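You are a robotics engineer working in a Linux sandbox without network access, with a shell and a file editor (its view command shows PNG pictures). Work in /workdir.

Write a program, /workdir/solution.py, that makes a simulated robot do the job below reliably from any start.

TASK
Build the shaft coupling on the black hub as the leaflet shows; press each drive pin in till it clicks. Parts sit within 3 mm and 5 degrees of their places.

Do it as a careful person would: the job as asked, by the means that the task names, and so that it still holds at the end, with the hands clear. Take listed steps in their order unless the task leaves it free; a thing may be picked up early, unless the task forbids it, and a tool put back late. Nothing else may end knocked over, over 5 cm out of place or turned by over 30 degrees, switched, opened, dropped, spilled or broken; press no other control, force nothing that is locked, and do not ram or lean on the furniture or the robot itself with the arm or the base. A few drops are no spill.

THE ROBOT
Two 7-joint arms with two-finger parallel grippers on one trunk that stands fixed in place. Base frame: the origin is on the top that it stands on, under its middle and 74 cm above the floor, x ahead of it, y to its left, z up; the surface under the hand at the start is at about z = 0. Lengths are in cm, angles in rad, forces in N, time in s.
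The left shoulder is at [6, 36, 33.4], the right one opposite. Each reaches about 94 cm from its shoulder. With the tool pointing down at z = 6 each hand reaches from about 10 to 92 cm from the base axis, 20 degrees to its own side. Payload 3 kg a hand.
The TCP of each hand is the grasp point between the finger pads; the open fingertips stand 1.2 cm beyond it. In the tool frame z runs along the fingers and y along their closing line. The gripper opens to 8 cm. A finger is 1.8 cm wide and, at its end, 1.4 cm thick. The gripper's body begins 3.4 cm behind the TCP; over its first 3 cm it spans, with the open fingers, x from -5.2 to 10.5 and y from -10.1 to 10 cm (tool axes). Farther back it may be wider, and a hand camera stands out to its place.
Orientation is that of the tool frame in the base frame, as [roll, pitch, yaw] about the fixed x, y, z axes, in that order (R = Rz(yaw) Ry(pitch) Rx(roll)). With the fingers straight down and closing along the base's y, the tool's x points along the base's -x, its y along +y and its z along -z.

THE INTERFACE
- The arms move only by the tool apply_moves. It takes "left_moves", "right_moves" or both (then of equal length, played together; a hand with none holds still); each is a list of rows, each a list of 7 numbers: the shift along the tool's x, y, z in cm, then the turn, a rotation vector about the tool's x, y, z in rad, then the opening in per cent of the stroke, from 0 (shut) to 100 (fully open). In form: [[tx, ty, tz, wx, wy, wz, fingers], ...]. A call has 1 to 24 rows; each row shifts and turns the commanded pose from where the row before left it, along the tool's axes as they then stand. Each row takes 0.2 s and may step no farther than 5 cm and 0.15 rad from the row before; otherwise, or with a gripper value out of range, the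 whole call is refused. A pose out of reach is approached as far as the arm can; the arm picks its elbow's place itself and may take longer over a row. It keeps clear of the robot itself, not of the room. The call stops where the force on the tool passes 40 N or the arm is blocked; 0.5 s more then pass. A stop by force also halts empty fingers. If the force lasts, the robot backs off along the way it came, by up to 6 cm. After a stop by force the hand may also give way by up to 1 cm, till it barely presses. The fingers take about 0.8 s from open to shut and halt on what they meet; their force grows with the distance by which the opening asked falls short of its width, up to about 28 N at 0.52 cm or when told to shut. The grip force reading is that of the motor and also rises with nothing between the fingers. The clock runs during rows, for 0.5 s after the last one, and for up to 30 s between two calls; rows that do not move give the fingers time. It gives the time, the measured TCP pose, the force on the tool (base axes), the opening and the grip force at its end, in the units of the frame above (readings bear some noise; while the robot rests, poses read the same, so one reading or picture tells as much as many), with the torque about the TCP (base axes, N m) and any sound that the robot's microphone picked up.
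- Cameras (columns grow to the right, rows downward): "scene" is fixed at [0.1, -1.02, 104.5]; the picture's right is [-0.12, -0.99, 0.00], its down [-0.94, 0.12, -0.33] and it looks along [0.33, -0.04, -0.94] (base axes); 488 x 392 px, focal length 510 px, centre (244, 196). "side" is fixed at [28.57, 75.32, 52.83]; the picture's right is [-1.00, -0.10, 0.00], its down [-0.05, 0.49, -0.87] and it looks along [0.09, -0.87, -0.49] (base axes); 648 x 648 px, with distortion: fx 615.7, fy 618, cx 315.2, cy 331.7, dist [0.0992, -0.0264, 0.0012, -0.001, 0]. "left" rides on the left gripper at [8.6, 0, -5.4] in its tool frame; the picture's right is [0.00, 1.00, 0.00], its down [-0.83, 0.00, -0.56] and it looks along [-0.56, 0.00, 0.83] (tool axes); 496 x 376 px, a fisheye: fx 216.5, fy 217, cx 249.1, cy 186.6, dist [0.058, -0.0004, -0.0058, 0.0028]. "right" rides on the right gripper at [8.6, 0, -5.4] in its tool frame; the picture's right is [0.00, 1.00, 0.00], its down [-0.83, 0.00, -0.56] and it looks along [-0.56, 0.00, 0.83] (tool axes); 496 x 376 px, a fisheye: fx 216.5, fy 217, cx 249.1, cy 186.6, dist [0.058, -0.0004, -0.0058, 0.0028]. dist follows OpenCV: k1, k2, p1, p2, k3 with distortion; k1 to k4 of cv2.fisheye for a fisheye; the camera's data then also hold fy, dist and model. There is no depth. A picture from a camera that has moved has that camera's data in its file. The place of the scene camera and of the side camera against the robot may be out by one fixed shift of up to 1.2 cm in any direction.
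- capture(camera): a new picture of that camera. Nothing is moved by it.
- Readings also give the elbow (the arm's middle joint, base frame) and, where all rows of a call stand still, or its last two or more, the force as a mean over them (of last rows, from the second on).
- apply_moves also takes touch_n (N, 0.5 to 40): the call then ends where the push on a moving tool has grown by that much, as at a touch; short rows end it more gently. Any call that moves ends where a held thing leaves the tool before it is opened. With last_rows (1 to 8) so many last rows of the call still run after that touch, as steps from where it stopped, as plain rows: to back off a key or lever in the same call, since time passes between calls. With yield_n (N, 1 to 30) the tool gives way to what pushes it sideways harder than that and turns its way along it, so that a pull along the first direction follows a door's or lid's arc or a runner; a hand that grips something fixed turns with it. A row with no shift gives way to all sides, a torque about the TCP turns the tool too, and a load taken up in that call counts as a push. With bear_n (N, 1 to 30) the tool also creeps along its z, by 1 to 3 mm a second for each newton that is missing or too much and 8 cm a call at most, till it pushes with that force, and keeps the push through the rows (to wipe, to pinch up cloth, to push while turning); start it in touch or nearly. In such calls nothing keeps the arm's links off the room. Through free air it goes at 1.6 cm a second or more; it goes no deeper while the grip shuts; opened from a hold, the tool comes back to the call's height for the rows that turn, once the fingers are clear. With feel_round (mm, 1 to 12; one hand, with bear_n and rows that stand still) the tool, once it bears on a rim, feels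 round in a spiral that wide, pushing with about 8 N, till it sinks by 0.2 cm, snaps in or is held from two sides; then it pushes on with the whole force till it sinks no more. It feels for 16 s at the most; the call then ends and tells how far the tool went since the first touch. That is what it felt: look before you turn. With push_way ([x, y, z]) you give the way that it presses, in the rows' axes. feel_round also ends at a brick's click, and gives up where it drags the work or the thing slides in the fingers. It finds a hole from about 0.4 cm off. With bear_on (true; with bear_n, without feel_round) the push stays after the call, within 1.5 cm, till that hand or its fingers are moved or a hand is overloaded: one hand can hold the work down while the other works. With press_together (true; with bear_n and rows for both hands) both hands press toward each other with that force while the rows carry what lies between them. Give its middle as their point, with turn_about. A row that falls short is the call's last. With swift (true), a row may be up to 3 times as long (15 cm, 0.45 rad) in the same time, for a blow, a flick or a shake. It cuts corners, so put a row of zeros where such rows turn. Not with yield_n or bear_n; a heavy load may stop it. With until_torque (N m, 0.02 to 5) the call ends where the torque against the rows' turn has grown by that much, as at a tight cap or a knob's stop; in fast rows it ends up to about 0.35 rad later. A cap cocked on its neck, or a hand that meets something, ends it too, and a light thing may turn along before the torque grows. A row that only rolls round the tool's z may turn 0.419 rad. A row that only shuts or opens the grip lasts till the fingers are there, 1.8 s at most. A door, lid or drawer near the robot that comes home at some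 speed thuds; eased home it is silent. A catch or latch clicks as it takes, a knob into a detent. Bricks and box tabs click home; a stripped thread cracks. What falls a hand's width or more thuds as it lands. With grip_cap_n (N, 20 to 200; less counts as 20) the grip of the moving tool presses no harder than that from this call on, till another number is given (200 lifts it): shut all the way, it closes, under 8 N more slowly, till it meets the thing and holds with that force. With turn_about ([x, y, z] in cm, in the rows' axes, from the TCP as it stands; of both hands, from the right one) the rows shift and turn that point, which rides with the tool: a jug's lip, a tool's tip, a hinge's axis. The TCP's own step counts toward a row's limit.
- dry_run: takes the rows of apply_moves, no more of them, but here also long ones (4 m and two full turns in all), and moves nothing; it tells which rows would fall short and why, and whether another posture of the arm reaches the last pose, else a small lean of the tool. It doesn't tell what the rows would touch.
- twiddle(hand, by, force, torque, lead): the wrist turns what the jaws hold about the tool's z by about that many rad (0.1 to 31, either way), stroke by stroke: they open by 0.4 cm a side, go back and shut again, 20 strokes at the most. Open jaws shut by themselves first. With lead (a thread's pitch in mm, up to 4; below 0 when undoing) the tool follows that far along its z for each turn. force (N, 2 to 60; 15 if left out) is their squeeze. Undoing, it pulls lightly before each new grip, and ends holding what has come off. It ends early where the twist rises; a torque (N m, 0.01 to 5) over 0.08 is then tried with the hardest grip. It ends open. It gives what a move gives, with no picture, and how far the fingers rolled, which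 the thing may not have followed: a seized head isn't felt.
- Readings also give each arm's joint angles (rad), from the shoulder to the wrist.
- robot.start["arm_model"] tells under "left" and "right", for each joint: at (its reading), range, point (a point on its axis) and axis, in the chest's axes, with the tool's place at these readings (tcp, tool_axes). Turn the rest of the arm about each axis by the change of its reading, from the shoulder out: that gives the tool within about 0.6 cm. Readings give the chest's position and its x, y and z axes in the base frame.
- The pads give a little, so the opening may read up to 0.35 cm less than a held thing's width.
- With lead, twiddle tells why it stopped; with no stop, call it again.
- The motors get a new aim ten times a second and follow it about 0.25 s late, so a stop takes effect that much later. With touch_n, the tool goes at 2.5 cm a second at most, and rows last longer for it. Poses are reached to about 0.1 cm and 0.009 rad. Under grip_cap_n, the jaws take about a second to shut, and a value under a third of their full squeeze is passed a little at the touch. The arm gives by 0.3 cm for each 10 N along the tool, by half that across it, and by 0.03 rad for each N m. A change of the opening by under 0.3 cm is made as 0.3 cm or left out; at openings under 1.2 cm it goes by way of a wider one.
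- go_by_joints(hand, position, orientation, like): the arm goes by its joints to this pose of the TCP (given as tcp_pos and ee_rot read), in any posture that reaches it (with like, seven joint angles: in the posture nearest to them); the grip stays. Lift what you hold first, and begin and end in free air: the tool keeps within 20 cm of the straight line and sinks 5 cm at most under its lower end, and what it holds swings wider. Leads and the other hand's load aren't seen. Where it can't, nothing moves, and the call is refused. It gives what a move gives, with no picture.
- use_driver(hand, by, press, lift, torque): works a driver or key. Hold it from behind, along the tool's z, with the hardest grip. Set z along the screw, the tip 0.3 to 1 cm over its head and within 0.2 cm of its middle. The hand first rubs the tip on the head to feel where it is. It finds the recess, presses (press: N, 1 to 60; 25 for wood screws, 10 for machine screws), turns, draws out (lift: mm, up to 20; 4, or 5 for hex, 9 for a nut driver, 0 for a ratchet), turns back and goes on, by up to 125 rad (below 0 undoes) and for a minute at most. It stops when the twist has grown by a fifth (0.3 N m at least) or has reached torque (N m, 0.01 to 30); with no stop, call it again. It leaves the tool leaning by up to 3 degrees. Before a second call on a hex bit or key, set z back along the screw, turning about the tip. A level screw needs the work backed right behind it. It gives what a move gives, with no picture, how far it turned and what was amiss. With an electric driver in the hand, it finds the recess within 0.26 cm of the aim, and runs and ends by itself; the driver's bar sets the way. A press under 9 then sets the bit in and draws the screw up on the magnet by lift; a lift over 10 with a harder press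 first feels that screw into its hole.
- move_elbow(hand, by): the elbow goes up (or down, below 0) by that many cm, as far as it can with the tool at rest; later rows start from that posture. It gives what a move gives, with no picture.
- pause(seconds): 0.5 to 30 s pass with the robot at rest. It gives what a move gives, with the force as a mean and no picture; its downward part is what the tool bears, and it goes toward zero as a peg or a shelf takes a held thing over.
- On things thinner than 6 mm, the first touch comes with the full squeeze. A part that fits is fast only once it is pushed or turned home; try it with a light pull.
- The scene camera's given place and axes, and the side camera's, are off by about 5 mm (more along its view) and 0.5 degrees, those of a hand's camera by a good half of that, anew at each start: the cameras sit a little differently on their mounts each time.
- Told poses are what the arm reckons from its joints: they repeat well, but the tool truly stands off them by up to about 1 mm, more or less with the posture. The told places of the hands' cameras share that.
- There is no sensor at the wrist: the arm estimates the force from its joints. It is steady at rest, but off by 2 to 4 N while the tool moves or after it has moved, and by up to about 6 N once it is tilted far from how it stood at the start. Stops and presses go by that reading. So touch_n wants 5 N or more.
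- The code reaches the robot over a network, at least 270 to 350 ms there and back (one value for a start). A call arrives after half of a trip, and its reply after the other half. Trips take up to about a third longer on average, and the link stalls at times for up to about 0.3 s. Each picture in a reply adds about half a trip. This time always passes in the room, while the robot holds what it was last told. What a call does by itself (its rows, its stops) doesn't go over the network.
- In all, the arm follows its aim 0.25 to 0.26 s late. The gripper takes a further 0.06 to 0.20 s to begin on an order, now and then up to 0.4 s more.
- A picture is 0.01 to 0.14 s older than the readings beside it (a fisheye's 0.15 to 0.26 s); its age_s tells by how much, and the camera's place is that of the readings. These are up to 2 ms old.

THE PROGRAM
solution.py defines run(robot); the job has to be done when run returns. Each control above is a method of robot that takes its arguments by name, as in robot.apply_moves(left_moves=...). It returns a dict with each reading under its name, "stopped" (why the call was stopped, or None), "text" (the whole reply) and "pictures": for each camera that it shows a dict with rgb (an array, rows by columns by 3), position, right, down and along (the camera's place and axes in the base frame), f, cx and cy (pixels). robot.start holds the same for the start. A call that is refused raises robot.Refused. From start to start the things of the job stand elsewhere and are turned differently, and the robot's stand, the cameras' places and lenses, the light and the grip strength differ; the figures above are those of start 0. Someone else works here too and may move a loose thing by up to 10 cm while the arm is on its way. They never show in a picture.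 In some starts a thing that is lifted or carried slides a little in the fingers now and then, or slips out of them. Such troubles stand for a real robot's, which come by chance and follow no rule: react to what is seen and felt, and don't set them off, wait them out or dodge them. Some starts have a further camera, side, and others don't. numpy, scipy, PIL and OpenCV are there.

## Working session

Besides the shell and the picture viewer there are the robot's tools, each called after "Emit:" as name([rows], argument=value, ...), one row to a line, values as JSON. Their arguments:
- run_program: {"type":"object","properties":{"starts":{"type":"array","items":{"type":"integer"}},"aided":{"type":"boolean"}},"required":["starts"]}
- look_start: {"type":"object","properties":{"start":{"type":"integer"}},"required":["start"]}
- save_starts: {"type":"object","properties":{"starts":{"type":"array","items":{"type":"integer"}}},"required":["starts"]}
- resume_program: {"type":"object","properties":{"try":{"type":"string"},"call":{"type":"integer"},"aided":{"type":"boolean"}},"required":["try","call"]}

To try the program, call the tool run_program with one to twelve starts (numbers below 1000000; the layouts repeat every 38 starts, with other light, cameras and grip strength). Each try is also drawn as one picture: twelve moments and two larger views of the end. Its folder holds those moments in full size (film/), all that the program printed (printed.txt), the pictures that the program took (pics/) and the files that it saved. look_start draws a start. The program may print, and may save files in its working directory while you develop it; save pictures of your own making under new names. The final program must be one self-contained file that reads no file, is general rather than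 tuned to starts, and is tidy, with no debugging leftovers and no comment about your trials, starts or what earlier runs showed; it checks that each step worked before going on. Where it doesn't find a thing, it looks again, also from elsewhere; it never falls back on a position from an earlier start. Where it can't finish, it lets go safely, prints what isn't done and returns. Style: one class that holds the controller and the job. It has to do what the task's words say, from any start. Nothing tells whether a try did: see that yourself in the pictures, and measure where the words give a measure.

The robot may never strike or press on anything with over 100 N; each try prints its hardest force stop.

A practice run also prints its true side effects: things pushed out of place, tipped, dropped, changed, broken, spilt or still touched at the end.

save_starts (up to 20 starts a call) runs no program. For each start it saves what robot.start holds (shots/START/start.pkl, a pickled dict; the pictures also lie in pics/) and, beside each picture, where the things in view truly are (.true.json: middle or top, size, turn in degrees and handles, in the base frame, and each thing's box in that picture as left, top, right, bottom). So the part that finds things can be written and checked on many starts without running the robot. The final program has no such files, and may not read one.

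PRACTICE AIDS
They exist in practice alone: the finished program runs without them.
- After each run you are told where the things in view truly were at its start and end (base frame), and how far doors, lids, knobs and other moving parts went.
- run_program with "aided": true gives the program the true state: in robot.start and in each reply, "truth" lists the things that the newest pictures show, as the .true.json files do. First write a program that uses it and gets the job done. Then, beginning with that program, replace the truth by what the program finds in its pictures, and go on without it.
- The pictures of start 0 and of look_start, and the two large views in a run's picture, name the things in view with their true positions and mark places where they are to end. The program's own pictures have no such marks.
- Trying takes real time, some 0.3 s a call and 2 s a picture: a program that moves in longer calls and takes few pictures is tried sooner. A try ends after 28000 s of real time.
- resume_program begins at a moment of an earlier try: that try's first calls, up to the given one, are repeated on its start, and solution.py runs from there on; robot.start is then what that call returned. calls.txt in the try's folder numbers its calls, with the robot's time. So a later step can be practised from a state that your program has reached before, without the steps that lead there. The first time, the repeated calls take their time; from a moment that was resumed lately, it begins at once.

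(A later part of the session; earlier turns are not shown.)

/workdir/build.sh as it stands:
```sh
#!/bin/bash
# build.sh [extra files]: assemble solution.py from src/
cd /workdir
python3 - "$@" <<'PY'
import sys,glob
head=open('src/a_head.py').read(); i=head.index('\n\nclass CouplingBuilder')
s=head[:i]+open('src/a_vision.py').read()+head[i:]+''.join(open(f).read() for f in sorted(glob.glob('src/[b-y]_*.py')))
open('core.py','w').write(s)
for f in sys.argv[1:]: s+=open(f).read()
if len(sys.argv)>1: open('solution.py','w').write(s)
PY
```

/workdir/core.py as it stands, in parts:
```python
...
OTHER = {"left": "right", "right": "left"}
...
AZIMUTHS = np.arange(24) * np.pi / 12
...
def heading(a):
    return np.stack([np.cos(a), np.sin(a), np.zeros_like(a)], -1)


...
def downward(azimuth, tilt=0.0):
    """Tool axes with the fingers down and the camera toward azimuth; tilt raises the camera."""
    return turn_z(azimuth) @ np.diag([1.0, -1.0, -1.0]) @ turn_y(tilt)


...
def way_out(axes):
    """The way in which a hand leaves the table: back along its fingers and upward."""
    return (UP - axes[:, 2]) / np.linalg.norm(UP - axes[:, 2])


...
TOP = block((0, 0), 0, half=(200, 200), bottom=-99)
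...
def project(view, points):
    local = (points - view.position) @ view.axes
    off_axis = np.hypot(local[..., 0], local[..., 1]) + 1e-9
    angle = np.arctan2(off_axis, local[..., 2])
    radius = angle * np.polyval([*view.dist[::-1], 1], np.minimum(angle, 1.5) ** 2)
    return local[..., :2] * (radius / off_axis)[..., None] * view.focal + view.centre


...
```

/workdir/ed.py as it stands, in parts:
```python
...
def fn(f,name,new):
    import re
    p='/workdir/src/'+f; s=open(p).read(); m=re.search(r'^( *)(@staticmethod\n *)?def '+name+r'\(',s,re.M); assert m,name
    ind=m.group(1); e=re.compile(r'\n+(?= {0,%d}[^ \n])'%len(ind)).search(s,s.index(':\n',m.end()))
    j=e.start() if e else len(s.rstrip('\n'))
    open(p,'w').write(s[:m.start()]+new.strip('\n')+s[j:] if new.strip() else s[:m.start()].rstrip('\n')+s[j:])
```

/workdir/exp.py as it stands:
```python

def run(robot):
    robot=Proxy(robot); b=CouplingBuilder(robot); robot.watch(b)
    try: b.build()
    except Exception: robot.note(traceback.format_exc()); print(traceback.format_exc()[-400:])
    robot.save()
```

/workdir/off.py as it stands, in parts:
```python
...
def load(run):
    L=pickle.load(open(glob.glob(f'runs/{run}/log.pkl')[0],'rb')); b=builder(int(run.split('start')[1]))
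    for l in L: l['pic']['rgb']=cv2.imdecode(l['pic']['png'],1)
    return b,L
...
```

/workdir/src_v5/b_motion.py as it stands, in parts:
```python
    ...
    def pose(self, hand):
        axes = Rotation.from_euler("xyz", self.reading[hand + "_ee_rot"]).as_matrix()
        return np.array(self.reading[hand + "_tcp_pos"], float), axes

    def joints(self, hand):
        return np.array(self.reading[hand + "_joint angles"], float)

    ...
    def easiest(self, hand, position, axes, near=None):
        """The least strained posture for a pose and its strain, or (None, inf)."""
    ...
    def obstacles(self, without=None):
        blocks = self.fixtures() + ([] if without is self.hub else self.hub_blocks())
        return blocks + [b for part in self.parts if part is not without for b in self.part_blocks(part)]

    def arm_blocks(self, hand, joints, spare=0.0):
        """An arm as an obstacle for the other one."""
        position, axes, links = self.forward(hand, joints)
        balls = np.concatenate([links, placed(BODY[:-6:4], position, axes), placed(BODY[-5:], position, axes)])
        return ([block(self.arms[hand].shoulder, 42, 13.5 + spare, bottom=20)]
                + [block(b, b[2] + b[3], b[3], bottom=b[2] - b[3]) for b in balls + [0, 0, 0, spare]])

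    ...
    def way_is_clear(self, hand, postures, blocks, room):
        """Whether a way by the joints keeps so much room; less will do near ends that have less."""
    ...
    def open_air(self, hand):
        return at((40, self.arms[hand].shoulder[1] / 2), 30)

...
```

```bash
cd /workdir && python3 - <<'E'
from ed import fn
fn('b_motion.py','route','''    def route(self, hand, position, axes):
        """Postures that lead through free air to a pose, over higher points or aside if need be; None if there is no way."""
        start, here = self.joints(hand), self.pose(hand)
        goal, _ = self.easiest(hand, position, axes)
        blocks = self.obstacles() + self.arm_blocks(OTHER[hand], self.joints(OTHER[hand])) + [TOP]
        high_point, _ = self.easiest(hand, self.open_air(hand), downward(np.pi))
        low_ways = (0, 0, False), (0, 6, False), (6, 0, False), (6, 6, False)
        high_ways = (0, 14, False), (14, 0, False), (14, 14, False), (0, 0, True), (14, 14, True), (25, 25, True)
        ways = [*product((3.0, 1.5), low_ways, [0]), *product((3.0, 1.5), high_ways, [0]),
                *product([0.6], low_ways + high_ways, [0]),
                *product([0.6], low_ways[1:], [aside * heading(a) for aside in (3, 7) for a in AZIMUTHS[::3]])]
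        for room, (out_here, out_there, detour), aside in ways * (goal is not None):
            route = [start]
            if out_here:
                route.append(self.easiest(hand, here[0] + out_here * way_out(here[1]) + aside, here[1], start)[0])
            if detour:
                route.append(high_point)
            if out_there:
                route.append(self.easiest(hand, position + out_there * way_out(axes) + aside, axes, goal)[0])
            route = [q for q in route if q is not None] + [goal]
            if self.way_is_clear(hand, route, blocks, room):
                return route
        return None
''')
E
./build.sh; python3 t5.py 200 v | tail -70
```

```text
namespace(kind='pin', xy=array([ 3.196, 17.211]), yaw=np.float64(1.7886854202050966), rise=np.float64(3.2043013223072806e-06), fit=np.float64(1.2571401927592258), range=np.float64(22.40657174453365)) [[-12.75 -50.25]
 [ 72.75  73.75]] [np.float64(70.5), np.float64(14.375), 0.0, 20, np.float64(21.125), 0.0, -9.0, 27.0, 0.5]
Counter({'ok': 167, 'creep': 8, 'go ok': 7, 'nograsp': 7, 'go nograsp': 5, 'go creep': 3, 'go go ok': 2, 'go go nograsp': 1}) 144.90438890457153
(0, np.str_('pin'), array([-2., 18.]), ['go', 'creep'])
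(11, np.str_('collar'), array([ -2., -20.]), ['go', 'ok'])
(19, np.str_('pin'), array([ -1., -11.]), ['nograsp'])
(27, np.str_('pin'), array([ -2., -17.]), ['nograsp'])
(40, np.str_('pin'), array([-1., 11.]), ['go', 'nograsp'])
(51, np.str_('pin'), array([ 2., 16.]), ['go', 'go', 'ok'])
(67, np.str_('pin'), array([  4., -15.]), ['go', 'ok'])
(68, np.str_('pin'), array([ 1., 14.]), ['go', 'nograsp'])
(79, np.str_('buffer'), array([ -1., -23.]), ['go', 'ok'])
(87, np.str_('pin'), array([-1., 21.]), ['go', 'nograsp'])
(90, np.str_('pin'), array([ 5., 11.]), ['nograsp'])
(92, np.str_('pin'), array([  0., -17.]), ['go', 'ok'])
(94, np.str_('pin'), array([ -1., -10.]), ['nograsp'])
(95, np.str_('pin'), array([ 1., 16.]), ['go', 'nograsp'])
(102, np.str_('pin'), array([ 3., 10.]), ['go', 'nograsp'])
(110, np.str_('pin'), array([  6., -15.]), ['creep'])
(119, np.str_('collar'), array([ 0., 14.]), ['go', 'ok'])
(125, np.str_('pin'), array([  1., -22.]), ['nograsp'])
(144, np.str_('buffer'), array([ -1., -11.]), ['go', 'creep'])
(145, np.str_('pin'), array([ 1., 21.]), ['creep'])
(149, np.str_('collar'), array([10., -2.]), ['nograsp'])
(154, np.str_('buffer'), array([ 1., 23.]), ['go', 'ok'])
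(156, np.str_('collar'), array([ -1., -14.]), ['go', 'go', 'ok'])
(157, np.str_('pin'), array([ 1., -9.]), ['creep'])
(158, np.str_('pin'), array([ 8., 14.]), ['creep'])
(161, np.str_('pin'), array([ 11., -14.]), ['creep'])
(163, np.str_('pin'), array([ 11., -14.]), ['creep'])
(171, np.str_('pin'), array([ 2., 18.]), ['go', 'ok'])
(172, np.str_('buffer'), array([ 3., 15.]), ['creep'])
(175, np.str_('collar'), array([ -1., -22.]), ['go', 'creep'])
(180, np.str_('pin'), array([  1., -18.]), ['nograsp'])
(183, np.str_('pin'), array([-1., 15.]), ['go', 'go', 'nograsp'])
(191, np.str_('pin'), array([ 3., 15.]), ['creep'])
```

```bash
cd /workdir && cat runs/025_start112/printed.txt; awk '{printf "%s:%s:%s ", $1,int($2),substr($4,1,1)}' runs/025_start112/calls.txt | cut -c1-200; python3 - <<'E'
import json,glob,numpy as np,cv2
from scipy.spatial.transform import Rotation
import core
T=[l.split()[1] for l in open('runs/025_start112/calls.txt') if 'capture' in l]
fs=[f for f in sorted(glob.glob('runs/025_start112/pics/*.json')) if '000_' not in f]
ims=[]
for t,f in zip(T,fs):
    d=json.load(open(f)); p=np.array(d['position']); A=np.array([d['right'],d['down'],d['along']]).T
    if np.hypot(p[0]-29.7,p[1]-9.1)<14 and p[2]<30 and float(t)>150:
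        v=core.Record(position=p,axes=A,dist=np.array(d['dist']),focal=np.array([d['f'],d['fy']]),centre=np.array([d['cx'],d['cy']]))
        c=core.project(v,np.array([29.7,9.1,4.5])); im=cv2.imread(f[:-5]+'.png'); s=int(2100/np.linalg.norm(p-[29.7,9.1,4.5]))
        im=cv2.copyMakeBorder(im,400,400,400,400,0); x,y=(c+400).astype(int)
        im=cv2.resize(im[y-s:y+s,x-s:x+s],(170,170),interpolation=cv2.INTER_AREA); cv2.putText(im,t+' '+f.split('/')[-1][:5],(2,12),0,.4,(0,255,255),1); ims.append(im)
while len(ims)%9: ims.append(0*ims[0])
cv2.imwrite('v/b.png',np.vstack([np.hstack(ims[i:i+9]) for i in range(0,len(ims),9)]))
E
```

```text
Trouble: the right hand has not got hold of the spacer
Trouble: the pin does not go home
Trouble: the collar does not go home
Trouble: the buffer does not go home
The coupling is built.
1:1:a 2:3:a 3:5:g 4:7:g 5:7:c 6:10:g 7:13:g 8:13:c 9:15:g 10:16:c 11:19:g 12:19:c 13:23:g 14:27:g 15:27:c 16:30:g 17:30:c 18:33:g 19:36:g 20:36:c 21:38:g 22:39:c 23:50:g 24:51:c 25:54:g 26:54:c 27:57:
```

View /workdir/v/b.png

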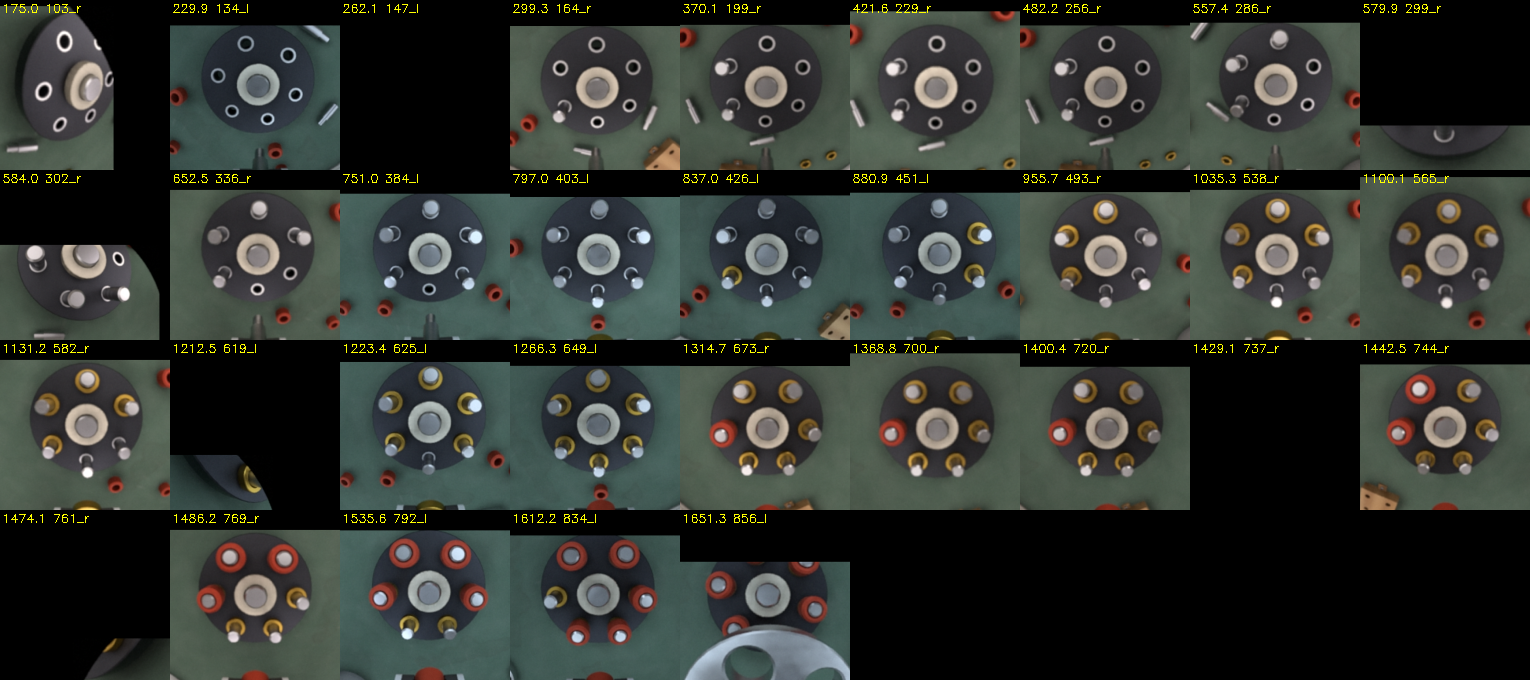

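```bash
cd /workdir && cp -r src src_v6 && ./build.sh proxy.py exp.py && python3 -c "import solution"
```

```text
(no output)
```

Emit:
run_program(starts=[124,125,126,127,128,129,130,131,132,133,134,153])

```text
start 124: the program ran to its end; ended at 1349 s after 636 calls; force stops 1, the hardest at 41 N; side effects: none; picture: runs/027_start124/film.png
truly, at the start (base frame, cm): driving hub middle [32.9, 0.2, 2.7], turned -88.0 degrees; brass collar middle [34.9, -10.5, 0.4], turned 175.0 degrees; rubber buffer middle [30.3, 12.7, 1.0], turned -9.0 degrees; brass collar middle [35.9, 10.5, 0.4], turned 143.0 degrees; rubber buffer middle [46.0, 8.9, 1.0], turned -162.0 degrees; brass collar middle [40.1, 38.7, 0.4], turned 22.0 degrees; rubber buffer middle [22.8, -2.5, 1.0], turned -76.0 degrees; brass collar middle [13.8, 24.2, 0.4], turned -129.0 degrees; rubber buffer middle [12.4, -20.9, 1.0], turned 79.0 degrees; brass collar middle [57.1, 36.4, 0.4], turned -46.0 degrees; rubber buffer middle [29.4, -21.8, 1.0], turned -2.0 degrees; brass collar middle [49.7, 15.3, 0.4], turned 112.0 degrees; rubber buffer middle [20.9, -16.9, 1.0], turned 54.0 degrees; nylon spacer middle [17.0, 4.0, 0.5], turned -167.0 degrees; driven hub middle [46.7, -17.4, 2.3], turned -71.0 degrees; drive pin middle [41.3, 29.4, 0.7], turned 172.0 degrees
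truly, at the end (base frame, cm): driving hub middle [32.8, 0.0, 2.7], turned -87.0 degrees; brass collar middle [36.7, 2.6, 4.2], turned 148.0 degrees; rubber buffer middle [36.8, 2.7, 5.6], turned 170.0 degrees; brass collar middle [37.0, -2.1, 4.2], turned -166.0 degrees; rubber buffer middle [32.5, 4.7, 5.6], turned 125.0 degrees; brass collar middle [28.6, 2.1, 4.2], turned -50.0 degrees; rubber buffer middle [37.1, -2.1, 5.6], turned -147.0 degrees; brass collar middle [33.1, -4.7, 4.2], turned -132.0 degrees; rubber buffer middle [33.1, -4.7, 5.6], turned 52.0 degrees; brass collar middle [28.9, -2.6, 4.2], turned -176.0 degrees; rubber buffer middle [28.9, -2.6, 5.6], turned 111.0 degrees; brass collar middle [32.5, 4.7, 4.2], turned -155.0 degrees; rubber buffer middle [28.6, 2.1, 5.6], turned -130.0 degrees; nylon spacer middle [32.8, 0.0, 4.3], turned 168.0 degrees; driven hub middle [32.8, 0.0, 7.0], turned 154.0 degrees; drive pin middle [28.6, 2.1, 4.6], turned -172.0 degrees
Trouble: the pin does not go home
The coupling is built.

start 125: the program ran to its end; ended at 1390 s after 653 calls; force stops 0; side effects: none; picture: runs/027_start125/film.png
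truly, at the start (base frame, cm): driving hub middle [16.9, 0.9, 2.7], turned -86.0 degrees; brass collar middle [30.3, 8.3, 0.4], turned -123.0 degrees; rubber buffer middle [29.9, -16.6, 1.0], turned 152.0 degrees; brass collar middle [41.2, -0.1, 0.4], turned -82.0 degrees; rubber buffer middle [47.8, -9.3, 1.0], turned 75.0 degrees; brass collar middle [15.3, 20.0, 0.4], turned 85.0 degrees; rubber buffer middle [31.0, -5.4, 1.0], turned 110.0 degrees; brass collar middle [36.8, 32.5, 0.4], turned -42.0 degrees; rubber buffer middle [35.8, -8.8, 1.0], turned -14.0 degrees; brass collar middle [20.2, 37.3, 0.4], turned 161.0 degrees; rubber buffer middle [23.7, -16.8, 1.0], turned 174.0 degrees; brass collar middle [45.7, 34.1, 0.4], turned 134.0 degrees; rubber buffer middle [9.4, -16.9, 1.0], turned 50.0 degrees; nylon spacer middle [11.4, 12.8, 0.5], turned -82.0 degrees; driven hub middle [45.6, -31.4, 2.3], turned -31.0 degrees; drive pin middle [42.4, 8.0, 0.7], turned -132.0 degrees
truly, at the end (base frame, cm): driving hub middle [22.3, 0.6, 2.7], turned -82.0 degrees; brass collar middle [26.6, -1.1, 4.2], turned 36.0 degrees; rubber buffer middle [17.9, 2.3, 5.6], turned -141.0 degrees; brass collar middle [25.9, 3.5, 4.2], turned -157.0 degrees; rubber buffer middle [18.6, -2.3, 5.6], turned -51.0 degrees; brass collar middle [18.6, -2.3, 4.2], turned -39.0 degrees; rubber buffer middle [26.6, -1.1, 5.6], turned -96.0 degrees; brass collar middle [21.6, 5.2, 4.2], turned 26.0 degrees; rubber buffer middle [26.0, 3.5, 5.6], turned 54.0 degrees; brass collar middle [23.0, -4.0, 4.2], turned -146.0 degrees; rubber buffer middle [21.6, 5.2, 5.6], turned 174.0 degrees; brass collar middle [17.9, 2.4, 4.2], turned -55.0 degrees; rubber buffer middle [23.0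, -4.0, 5.6], turned -153.0 degrees; nylon spacer middle [22.3, 0.6, 4.3], turned -164.0 degrees; driven hub middle [22.2, 0.6, 7.0], turned -82.0 degrees; drive pin middle [21.6, 5.3, 4.6], turned 115.0 degrees
Trouble: the pin slipped out of the left hand
The coupling is built.

start 126: the program ran to its end; ended at 1227 s after 575 calls; force stops 0; side effects: none; picture: runs/027_start126/film.png
truly, at the start (base frame, cm): driving hub middle [33.4, 10.7, 2.7], turned 175.0 degrees; brass collar middle [20.4, 30.2, 0.4], turned 32.0 degrees; rubber buffer middle [13.0, -7.0, 1.0], turned 87.0 degrees; brass collar middle [52.1, 49.5, 0.4], turned -152.0 degrees; rubber buffer middle [36.7, -26.4, 1.0], turned 21.0 degrees; brass collar middle [39.9, 21.9, 0.4], turned -66.0 degrees; rubber buffer middle [22.5, -8.4, 1.0], turned 66.0 degrees; brass collar middle [41.3, 52.4, 0.4], turned 45.0 degrees; rubber buffer middle [17.2, -16.2, 1.0], turned -26.0 degrees; brass collar middle [53.2, 26.9, 0.4], turned 173.0 degrees; rubber buffer middle [31.8, -14.0, 1.0], turned -156.0 degrees; brass collar middle [46.1, 44.8, 0.4], turned -24.0 degrees; rubber buffer middle [18.2, 13.7, 1.0], turned 8.0 degrees; nylon spacer middle [51.6, 14.8, 0.5], turned 23.0 degrees; driven hub middle [47.2, -16.6, 2.3], turned -176.0 degrees; drive pin middle [49.9, 40.0, 0.7], turned 153.0 degrees
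truly, at the end (base frame, cm): driving hub middle [33.4, 10.8, 2.7], turned 174.0 degrees; brass collar middle [35.3, 6.4, 4.2], turned 159.0 degrees; rubber buffer middle [28.7, 11.3, 5.6], turned 141.0 degrees; brass collar middle [30.6, 7.0, 4.2], turned -8.0 degrees; rubber buffer middle [35.3, 6.4, 5.6], turned -127.0 degrees; brass collar middle [38.1, 10.2, 4.2], turned 68.0 degrees; rubber buffer middle [36.2, 14.5, 5.6], turned -77.0 degrees; brass collar middle [28.7, 11.3, 4.2], turned -80.0 degrees; rubber buffer middle [30.6, 7.0, 5.6], turned -33.0 degrees; brass collar middle [36.2, 14.5, 4.2], turned -133.0 degrees; rubber buffer middle [31.6, 15.1, 5.6], turned 16.0 degrees; brass collar middle [31.6, 15.1, 4.2], turned 46.0 degrees; rubber buffer middle [38.1, 10.2, 5.6], turned 160.0 degrees; nylon spacer middle [33.4, 10.7, 4.3], turned 168.0 degrees; driven hub middle [33.4, 10.8, 7.0], turned -7.0 degrees; drive pin middle [28.7, 11.3, 4.6], turned 174.0 degrees
The coupling is built.

start 127: the program ran to its end; ended at 1448 s after 677 calls; force stops 0; side effects: none; picture: runs/027_start127/film.png
truly, at the start (base frame, cm): driving hub middle [16.1, 8.6, 2.7], turned 132.0 degrees; brass collar middle [45.7, 28.3, 0.4], turned -88.0 degrees; rubber buffer middle [34.8, 7.0, 1.0], turned -173.0 degrees; brass collar middle [30.1, 4.6, 0.4], turned -70.0 degrees; rubber buffer middle [22.6, -7.9, 1.0], turned -168.0 degrees; brass collar middle [12.3, 24.8, 0.4], turned 74.0 degrees; rubber buffer middle [15.1, -21.8, 1.0], turned -9.0 degrees; brass collar middle [18.1, 25.0, 0.4], turned -17.0 degrees; rubber buffer middle [35.7, 16.4, 1.0], turned 112.0 degrees; brass collar middle [42.8, 2.0, 0.4], turned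 174.0 degrees; rubber buffer middle [26.8, -22.6, 1.0], turned -124.0 degrees; brass collar middle [35.3, 43.1, 0.4], turned 160.0 degrees; rubber buffer middle [13.1, -11.3, 1.0], turned -146.0 degrees; nylon spacer middle [40.9, 9.7, 0.5], turned 159.0 degrees; driven hub middle [34.4, -9.0, 2.3], turned -90.0 degrees; drive pin middle [42.3, 33.2, 0.7], turned 162.0 degrees
truly, at the end (base frame, cm): driving hub middle [20.9, 8.0, 2.7], turned 137.0 degrees; brass collar middle [17.6, 11.2, 4.2], turned 33.0 degrees; rubber buffer middle [25.5, 9.3, 5.6], turned 33.0 degrees; brass collar middle [25.5, 9.3, 4.2], turned 175.0 degrees; rubber buffer middle [22.1, 12.6, 5.6], turned -179.0 degrees; brass collar middle [19.9, 3.5, 4.2], turned -136.0 degrees; rubber buffer middle [24.4, 4.8, 5.6], turned -74.0 degrees; brass collar middle [16.5, 6.7, 4.2], turned 135.0 degrees; rubber buffer middle [17.6, 11.3, 5.6], turned -86.0 degrees; brass collar middle [22.1, 12.5, 4.2], turned 37.0 degrees; rubber buffer middle [19.8, 3.4, 5.6], turned 160.0 degrees; brass collar middle [24.4, 4.8, 4.2], turned -72.0 degrees; rubber buffer middle [16.4, 6.7, 5.6], turned 32.0 degrees; nylon spacer middle [21.0, 8.0, 4.3], turned -155.0 degrees; driven hub middle [20.9, 8.0, 7.0], turned -104.0 degrees; drive pin middle [17.5, 11.2, 4.6], turned 137.0 degrees
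The coupling is built.

start 128: the program ran to its end; ended at 1403 s after 642 calls; force stops 1, the hardest at 40 N; side effects: none; picture: runs/027_start128/film.png
truly, at the start (base frame, cm): driving hub middle [15.6, -0.3, 2.7], turned -15.0 degrees; brass collar middle [23.7, 12.0, 0.4], turned -82.0 degrees; rubber buffer middle [33.1, -1.9, 1.0], turned 30.0 degrees; brass collar middle [41.4, 31.6, 0.4], turned -24.0 degrees; rubber buffer middle [32.1, -24.6, 1.0], turned -15.0 degrees; brass collar middle [19.2, 11.8, 0.4], turned -93.0 degrees; rubber buffer middle [16.4, -18.3, 1.0], turned -49.0 degrees; brass collar middle [57.9, 27.8, 0.4], turned 130.0 degrees; rubber buffer middle [37.7, 8.7, 1.0], turned 88.0 degrees; brass collar middle [19.6, 21.7, 0.4], turned -159.0 degrees; rubber buffer middle [30.1, -19.8, 1.0], turned -16.0 degrees; brass collar middle [52.2, -1.3, 0.4], turned -46.0 degrees; rubber buffer middle [34.7, -32.9, 1.0], turned 0.0 degrees; nylon spacer middle [40.2, 0.9, 0.5], turned -27.0 degrees; driven hub middle [44.9, -18.1, 2.3], turned -3.0 degrees; drive pin middle [29.5, -9.8, 0.7], turned 15.0 degrees
truly, at the end (base frame, cm): driving hub middle [22.1, -0.6, 2.7], turned -18.0 degrees; brass collar middle [25.5, 2.6, 4.2], turned 84.0 degrees; rubber buffer middle [26.5, -2.1, 5.6], turned -122.0 degrees; brass collar middle [17.5, 0.8, 4.2], turned 148.0 degrees; rubber buffer middle [17.5, 0.8, 5.6], turned 27.0 degrees; brass collar middle [26.5, -2.1, 4.2], turned 96.0 degrees; rubber buffer middle [23.1, -5.2, 5.6], turned 48.0 degrees; brass collar middle [18.5, -3.8, 4.2], turned -85.0 degrees; rubber buffer middle [25.5, 2.5, 5.6], turned 41.0 degrees; brass collar middle [23.0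, -5.2, 4.2], turned 2.0 degrees; rubber buffer middle [21.1, 3.9, 5.6], turned -33.0 degrees; brass collar middle [21.1, 4.0, 4.2], turned 56.0 degrees; rubber buffer middle [18.5, -3.8, 5.6], turned -167.0 degrees; nylon spacer middle [22.0, -0.6, 4.3], turned 29.0 degrees; driven hub middle [22.0, -0.6, 7.0], turned 102.0 degrees; drive pin middle [26.5, -2.0, 4.6], turned -18.0 degrees
The coupling is built.

start 129: the program ran to its end; ended at 1388 s after 646 calls; force stops 1, the hardest at 40 N; side effects: none; picture: runs/027_start129/film.png
truly, at the start (base frame, cm): driving hub middle [19.3, 2.6, 2.7], turned -63.0 degrees; brass collar middle [35.2, 42.4, 0.4], turned -47.0 degrees; rubber buffer middle [28.9, -23.0, 1.0], turned 84.0 degrees; brass collar middle [47.8, 27.9, 0.4], turned 50.0 degrees; rubber buffer middle [15.3, -14.6, 1.0], turned -77.0 degrees; brass collar middle [17.9, 30.1, 0.4], turned -37.0 degrees; rubber buffer middle [32.4, -10.8, 1.0], turned 62.0 degrees; brass collar middle [20.5, 22.5, 0.4], turned 146.0 degrees; rubber buffer middle [33.8, 0.2, 1.0], turned -62.0 degrees; brass collar middle [18.4, 16.2, 0.4], turned 122.0 degrees; rubber buffer middle [45.6, -1.0, 1.0], turned 1.0 degrees; brass collar middle [45.0, 5.4, 0.4], turned -156.0 degrees; rubber buffer middle [32.1, 11.8, 1.0], turned -149.0 degrees; nylon spacer middle [37.2, -33.8, 0.5], turned 68.0 degrees; driven hub middle [48.9, -20.1, 2.3], turned -2.0 degrees; drive pin middle [22.5, 15.8, 0.7], turned -96.0 degrees
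truly, at the end (base frame, cm): driving hub middle [21.9, 2.4, 2.7], turned -63.0 degrees; brass collar middle [24.0, -1.7, 4.2], turned -155.0 degrees; rubber buffer middle [24.0, -1.7, 5.6], turned -63.0 degrees; brass collar middle [19.7, 6.6, 4.2], turned 164.0 degrees; rubber buffer middle [17.2, 2.7, 5.6], turned 163.0 degrees; brass collar middle [19.3, -1.5, 4.2], turned -101.0 degrees; rubber buffer middle [19.7, 6.6, 5.6], turned 28.0 degrees; brass collar middle [17.2, 2.7, 4.2], turned 17.0 degrees; rubber buffer middle [26.5, 2.2, 5.6], turned 98.0 degrees; brass collar middle [26.5, 2.2, 4.2], turned -138.0 degrees; rubber buffer middle [19.3, -1.5, 5.6], turned 134.0 degrees; brass collar middle [24.4, 6.4, 4.2], turned 171.0 degrees; rubber buffer middle [24.4, 6.4, 5.6], turned 73.0 degrees; nylon spacer middle [21.9, 2.5, 4.3], turned 65.0 degrees; driven hub middle [21.9, 2.5, 7.0], turned 117.0 degrees; drive pin middle [26.6, 2.2, 4.6], turned 11.0 degrees
Trouble: the cover slipped out of the left hand
Trouble: the cover slipped out of the right hand
The coupling is built.

start 130: the program ran to its end; ended at 1202 s after 575 calls; force stops 0; side effects: none; picture: runs/027_start130/film.png
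truly, at the start (base frame, cm): driving hub middle [32.0, -3.0, 2.7], turned -90.0 degrees; brass collar middle [54.4, 26.4, 0.4], turned -165.0 degrees; rubber buffer middle [33.5, -13.1, 1.0], turned 70.0 degrees; brass collar middle [42.6, 11.4, 0.4], turned 130.0 degrees; rubber buffer middle [18.5, -15.0, 1.0], turned -165.0 degrees; brass collar middle [57.1, 20.3, 0.4], turned -106.0 degrees; rubber buffer middle [43.6, -11.3, 1.0], turned -81.0 degrees; brass collar middle [47.8, 3.6, 0.4], turned -3.0 degrees; rubber buffer middle [25.3, -27.3, 1.0], turned 106.0 degrees; brass collar middle [60.4, 28.9, 0.4], turned -15.0 degrees; rubber buffer middle [27.6, 7.6, 1.0], turned 62.0 degrees; brass collar middle [52.3, -2.1, 0.4], turned 142.0 degrees; rubber buffer middle [17.6, -22.5, 1.0], turned 102.0 degrees; nylon spacer middle [51.0, 10.2, 0.5], turned -175.0 degrees; driven hub middle [41.2, -30.4, 2.3], turned -61.0 degrees; drive pin middle [26.9, 18.2, 0.7], turned 116.0 degrees
truly, at the end (base frame, cm): driving hub middle [31.9, -3.1, 2.7], turned -88.0 degrees; brass collar middle [27.9, -5.5, 4.2], turned 17.0 degrees; rubber buffer middle [36.1, -5.3, 5.6], turned -13.0 degrees; brass collar middle [35.9, -0.6, 4.2], turned 167.0 degrees; rubber buffer middle [27.8, -0.9, 5.6], turned 48.0 degrees; brass collar middle [27.8, -0.8, 4.2], turned 77.0 degrees; rubber buffer middle [31.8, 1.6, 5.6], turned -125.0 degrees; brass collar middle [36.1, -5.3, 4.2], turned 120.0 degrees; rubber buffer middle [32.1, -7.7, 5.6], turned -117.0 degrees; brass collar middle [32.1, -7.7, 4.2], turned -118.0 degrees; rubber buffer middle [35.9, -0.6, 5.6], turned -161.0 degrees; brass collar middle [31.7, 1.6, 4.2], turned -129.0 degrees; rubber buffer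 middle [27.9, -5.5, 5.6], turned 19.0 degrees; nylon spacer middle [31.9, -3.1, 4.3], turned -174.0 degrees; driven hub middle [32.0, -3.1, 7.0], turned -28.0 degrees; drive pin middle [32.1, -7.7, 4.6], turned -112.0 degrees
The coupling is built.

start 131: the program ran to its end; ended at 1227 s after 591 calls; force stops 1, the hardest at 40 N; side effects: none; picture: runs/027_start131/film.png
truly, at the start (base frame, cm): driving hub middle [32.0, 2.0, 2.7], turned -90.0 degrees; brass collar middle [45.7, 6.9, 0.4], turned 16.0 degrees; rubber buffer middle [35.7, 11.9, 1.0], turned 14.0 degrees; brass collar middle [43.2, 29.2, 0.4], turned -43.0 degrees; rubber buffer middle [21.9, -3.1, 1.0], turned -67.0 degrees; brass collar middle [62.8, 34.4, 0.4], turned -168.0 degrees; rubber buffer middle [27.0, -12.5, 1.0], turned 2.0 degrees; brass collar middle [52.4, 2.7, 0.4], turned 61.0 degrees; rubber buffer middle [20.8, -24.2, 1.0], turned -51.0 degrees; brass collar middle [49.9, 43.6, 0.4], turned 126.0 degrees; rubber buffer middle [29.3, -21.9, 1.0], turned -125.0 degrees; brass collar middle [42.2, 41.8, 0.4], turned -106.0 degrees; rubber buffer middle [30.0, -28.7, 1.0], turned -119.0 degrees; nylon spacer middle [49.5, -4.3, 0.5], turned -41.0 degrees; driven hub middle [43.8, -18.5, 2.3], turned -13.0 degrees; drive pin middle [28.1, 16.1, 0.7], turned 69.0 degrees
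truly, at the end (base frame, cm): driving hub middle [32.1, 1.9, 2.7], turned -92.0 degrees; brass collar middle [36.2, 4.1, 4.2], turned -179.0 degrees; rubber buffer middle [36.2, 4.1, 5.6], turned 117.0 degrees; brass collar middle [28.1, 4.4, 4.2], turned 105.0 degrees; rubber buffer middle [32.3, 6.5, 5.6], turned 88.0 degrees; brass collar middle [32.0, -2.8, 4.2], turned -169.0 degrees; rubber buffer middle [28.1, 4.4, 5.6], turned 74.0 degrees; brass collar middle [32.3, 6.6, 4.2], turned 149.0 degrees; rubber buffer middle [36.1, -0.7, 5.6], turned -62.0 degrees; brass collar middle [36.0, -0.6, 4.2], turned -101.0 degrees; rubber buffer middle [28.0, -0.3, 5.6], turned -20.0 degrees; brass collar middle [28.0, -0.4, 4.2], turned 48.0 degrees; rubber buffer middle [31.9, -2.8, 5.6], turned 162.0 degrees; nylon spacer middle [32.1, 1.9, 4.3], turned 167.0 degrees; driven hub middle [32.1, 1.9, 7.0], turned 28.0 degrees; drive pin middle [32.2, 6.6, 4.6], turned 119.0 degrees
Trouble: the pin slipped out of the right hand
The coupling is built.

start 132: the program ran to its end; ended at 1334 s after 656 calls; force stops 1, the hardest at 40 N; side effects: none; picture: runs/027_start132/film.png
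truly, at the start (base frame, cm): driving hub middle [24.4, 2.5, 2.7], turned 165.0 degrees; brass collar middle [49.0, 5.6, 0.4], turned -62.0 degrees; rubber buffer middle [34.0, -9.9, 1.0], turned -106.0 degrees; brass collar middle [45.7, 27.1, 0.4], turned 147.0 degrees; rubber buffer middle [23.4, -20.4, 1.0], turned 143.0 degrees; brass collar middle [43.9, 36.1, 0.4], turned 127.0 degrees; rubber buffer middle [40.0, -1.8, 1.0], turned -59.0 degrees; brass collar middle [21.9, 17.7, 0.4], turned 122.0 degrees; rubber buffer middle [35.8, 8.9, 1.0], turned 97.0 degrees; brass collar middle [40.3, 6.4, 0.4], turned -102.0 degrees; rubber buffer middle [18.3, -18.9, 1.0], turned 122.0 degrees; brass collar middle [48.7, 33.5, 0.4], turned -12.0 degrees; rubber buffer middle [22.8, -27.9, 1.0], turned 104.0 degrees; nylon spacer middle [37.4, -16.4, 0.5], turned 94.0 degrees; driven hub middle [45.1, -27.9, 2.3], turned -94.0 degrees; drive pin middle [24.0, 30.0, 0.7], turned 44.0 degrees
truly, at the end (base frame, cm): driving hub middle [24.3, 2.5, 2.7], turned 165.0 degrees; brass collar middle [23.1, 7.0, 4.2], turned 27.0 degrees; rubber buffer middle [27.7, 5.8, 5.6], turned -13.0 degrees; brass collar middle [19.8, 3.8, 4.2], turned -61.0 degrees; rubber buffer middle [19.8, 3.7, 5.6], turned -2.0 degrees; brass collar middle [21.0, -0.8, 4.2], turned 54.0 degrees; rubber buffer middle [23.1, 7.0, 5.6], turned 57.0 degrees; brass collar middle [28.9, 1.3, 4.2], turned -128.0 degrees; rubber buffer middle [28.9, 1.3, 5.6], turned -157.0 degrees; brass collar middle [27.7, 5.8, 4.2], turned -28.0 degrees; rubber buffer middle [21.0, -0.8, 5.6], turned 60.0 degrees; brass collar middle [25.5, -2.0, 4.2], turned 62.0 degrees; rubber buffer middle [25.5, -2.1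, 5.6], turned 87.0 degrees; nylon spacer middle [24.4, 2.5, 4.3], turned 109.0 degrees; driven hub middle [24.3, 2.5, 7.0], turned 45.0 degrees; drive pin middle [19.8, 3.7, 4.6], turned -172.0 degrees
The coupling is built.

start 133: the program ran to its end; ended at 1484 s after 719 calls; force stops 0; side effects: none; picture: runs/027_start133/film.png
truly, at the start (base frame, cm): driving hub middle [13.9, 2.6, 2.7], turned -174.0 degrees; brass collar middle [39.1, -13.4, 0.4], turned -20.0 degrees; rubber buffer middle [16.5, -18.0, 1.0], turned 46.0 degrees; brass collar middle [45.4, 14.1, 0.4], turned 90.0 degrees; rubber buffer middle [46.0, -35.6, 1.0], turned 100.0 degrees; brass collar middle [17.0, 23.4, 0.4], turned -91.0 degrees; rubber buffer middle [27.7, -37.2, 1.0], turned -105.0 degrees; brass collar middle [17.5, 30.4, 0.4], turned 39.0 degrees; rubber buffer middle [25.8, 2.5, 1.0], turned -35.0 degrees; brass collar middle [55.8, 27.8, 0.4], turned -29.0 degrees; rubber buffer middle [22.7, -10.6, 1.0], turned 6.0 degrees; brass collar middle [34.5, -12.8, 0.4], turned -176.0 degrees; rubber buffer middle [28.1, -6.3, 1.0], turned 54.0 degrees; nylon spacer middle [44.5, 29.7, 0.5], turned -9.0 degrees; driven hub middle [39.1, -24.0, 2.3], turned -86.0 degrees; drive pin middle [37.6, 30.3, 0.7], turned -92.0 degrees
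truly, at the end (base frame, cm): driving hub middle [21.9, 2.9, 2.7], turned -172.0 degrees; brass collar middle [23.6, 7.2, 4.2], turned -11.0 degrees; rubber buffer middle [20.1, -1.5, 5.6], turned 171.0 degrees; brass collar middle [19.0, 6.6, 4.2], turned -142.0 degrees; rubber buffer middle [17.2, 2.2, 5.6], turned 138.0 degrees; brass collar middle [20.1, -1.5, 4.2], turned 173.0 degrees; rubber buffer middle [24.8, -0.8, 5.6], turned 67.0 degrees; brass collar middle [24.8, -0.8, 4.2], turned 121.0 degrees; rubber buffer middle [19.0, 6.6, 5.6], turned -86.0 degrees; brass collar middle [17.2, 2.3, 4.2], turned -112.0 degrees; rubber buffer middle [23.6, 7.2, 5.6], turned -3.0 degrees; brass collar middle [26.5, 3.6, 4.2], turned 26.0 degrees; rubber buffer middle [26.5, 3.6, 5.6], turned -101.0 degrees; nylon spacer middle [21.8, 2.9, 4.3], turned 13.0 degrees; driven hub middle [21.8, 2.9, 7.0], turned -172.0 degrees; drive pin middle [19.0, 6.6, 4.6], turned 128.0 degrees
The coupling is built.

start 134: the program ran to its end; ended at 1301 s after 637 calls; force stops 0; side effects: none; picture: runs/027_start134/film.png
truly, at the start (base frame, cm): driving hub middle [31.2, -8.0, 2.7], turned -93.0 degrees; brass collar middle [20.7, 2.5, 0.4], turned 116.0 degrees; rubber buffer middle [51.9, -0.8, 1.0], turned 31.0 degrees; brass collar middle [44.2, 14.3, 0.4], turned 48.0 degrees; rubber buffer middle [46.8, -21.0, 1.0], turned -149.0 degrees; brass collar middle [41.6, 4.6, 0.4], turned -24.0 degrees; rubber buffer middle [25.2, -21.5, 1.0], turned 60.0 degrees; brass collar middle [51.4, 19.3, 0.4], turned 69.0 degrees; rubber buffer middle [45.7, -4.6, 1.0], turned 86.0 degrees; brass collar middle [27.2, 4.2, 0.4], turned 93.0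 degrees; rubber buffer middle [52.7, -10.3, 1.0], turned -102.0 degrees; brass collar middle [53.6, 29.9, 0.4], turned -34.0 degrees; rubber buffer middle [32.5, -24.6, 1.0], turned -164.0 degrees; nylon spacer middle [50.6, 6.2, 0.5], turned -106.0 degrees; driven hub middle [41.3, -41.2, 2.3], turned 6.0 degrees; drive pin middle [46.6, -12.0, 0.7], turned 34.0 degrees
truly, at the end (base frame, cm): driving hub middle [31.2, -8.2, 2.7], turned -92.0 degrees; brass collar middle [31.3, -3.5, 4.2], turned 54.0 degrees; rubber buffer middle [31.1, -12.9, 5.6], turned -44.0 degrees; brass collar middle [27.1, -10.4, 4.2], turned -17.0 degrees; rubber buffer middle [27.0, -10.4, 5.6], turned 59.0 degrees; brass collar middle [27.2, -5.7, 4.2], turned -167.0 degrees; rubber buffer middle [35.3, -5.9, 5.6], turned -16.0 degrees; brass collar middle [31.0, -12.8, 4.2], turned 39.0 degrees; rubber buffer middle [31.3, -3.5, 5.6], turned -125.0 degrees; brass collar middle [35.3, -5.9, 4.2], turned -148.0 degrees; rubber buffer middle [35.2, -10.6, 5.6], turned 149.0 degrees; brass collar middle [35.2, -10.6, 4.2], turned 12.0 degrees; rubber buffer middle [27.2, -5.7, 5.6], turned 131.0 degrees; nylon spacer middle [31.2, -8.1, 4.3], turned -106.0 degrees; driven hub middle [31.1, -8.2, 7.0], turned 149.0 degrees; drive pin middle [31.0, -12.8, 4.6], turned 77.0 degrees
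Trouble: the pin slipped out of the right hand
Trouble: the left hand has not got hold of the pin
Trouble: the left hand has not got hold of the buffer
Trouble: the left hand has not got hold of the buffer
The coupling is built.

start 153: the program ran to its end; ended at 1618 s after 773 calls; force stops 4, the hardest at 42 N; side effects: none; picture: runs/027_start153/film.png
truly, at the start (base frame, cm): driving hub middle [17.7, 14.2, 2.7], turned -131.0 degrees; brass collar middle [22.3, 45.0, 0.4], turned -109.0 degrees; rubber buffer middle [22.2, -6.0, 1.0], turned 44.0 degrees; brass collar middle [38.6, 24.3, 0.4], turned 124.0 degrees; rubber buffer middle [16.7, -9.5, 1.0], turned 173.0 degrees; brass collar middle [19.7, 32.7, 0.4], turned 80.0 degrees; rubber buffer middle [24.3, -15.9, 1.0], turned 87.0 degrees; brass collar middle [46.4, 21.1, 0.4], turned 45.0 degrees; rubber buffer middle [34.4, 8.0, 1.0], turned -147.0 degrees; brass collar middle [44.6, 48.9, 0.4], turned 83.0 degrees; rubber buffer middle [26.2, -23.8, 1.0], turned 18.0 degrees; brass collar middle [52.1, 43.3, 0.4], turned -101.0 degrees; rubber buffer middle [19.8, -16.5, 1.0], turned -13.0 degrees; nylon spacer middle [43.5, 13.2, 0.5], turned 21.0 degrees; driven hub middle [40.1, -9.2, 2.3], turned -178.0 degrees; drive pin middle [43.6, 35.9, 0.7], turned -126.0 degrees
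truly, at the end (base frame, cm): driving hub middle [20.9, 9.3, 2.7], turned -126.0 degrees; brass collar middle [16.3, 9.8, 4.2], turned -144.0 degrees; rubber buffer middle [23.7, 13.1, 5.6], turned 24.0 degrees; brass collar middle [25.6, 8.8, 4.2], turned 101.0 degrees; rubber buffer middle [19.0, 13.6, 5.6], turned -107.0 degrees; brass collar middle [19.0, 13.6, 4.2], turned -60.0 degrees; rubber buffer middle [16.2, 9.8, 5.6], turned 130.0 degrees; brass collar middle [23.7, 13.1, 4.2], turned 99.0 degrees; rubber buffer middle [25.6, 8.8, 5.6], turned 28.0 degrees; brass collar middle [22.8, 5.0, 4.2], turned 152.0 degrees; rubber buffer middle [22.8, 5.0, 5.6], turned -107.0 degrees; brass collar middle [18.1, 5.5, 4.2], turned 179.0 degrees; rubber buffer middle [18.1, 5.5, 5.6], turned -110.0 degrees; nylon spacer middle [20.9, 9.3, 4.3], turned -1.0 degrees; driven hub middle [20.9, 9.3, 7.0], turned -6.0 degrees; drive pin middle [23.7, 13.1, 4.6], turned -78.0 degrees
Trouble: the pin does not go home
The coupling is built.
```

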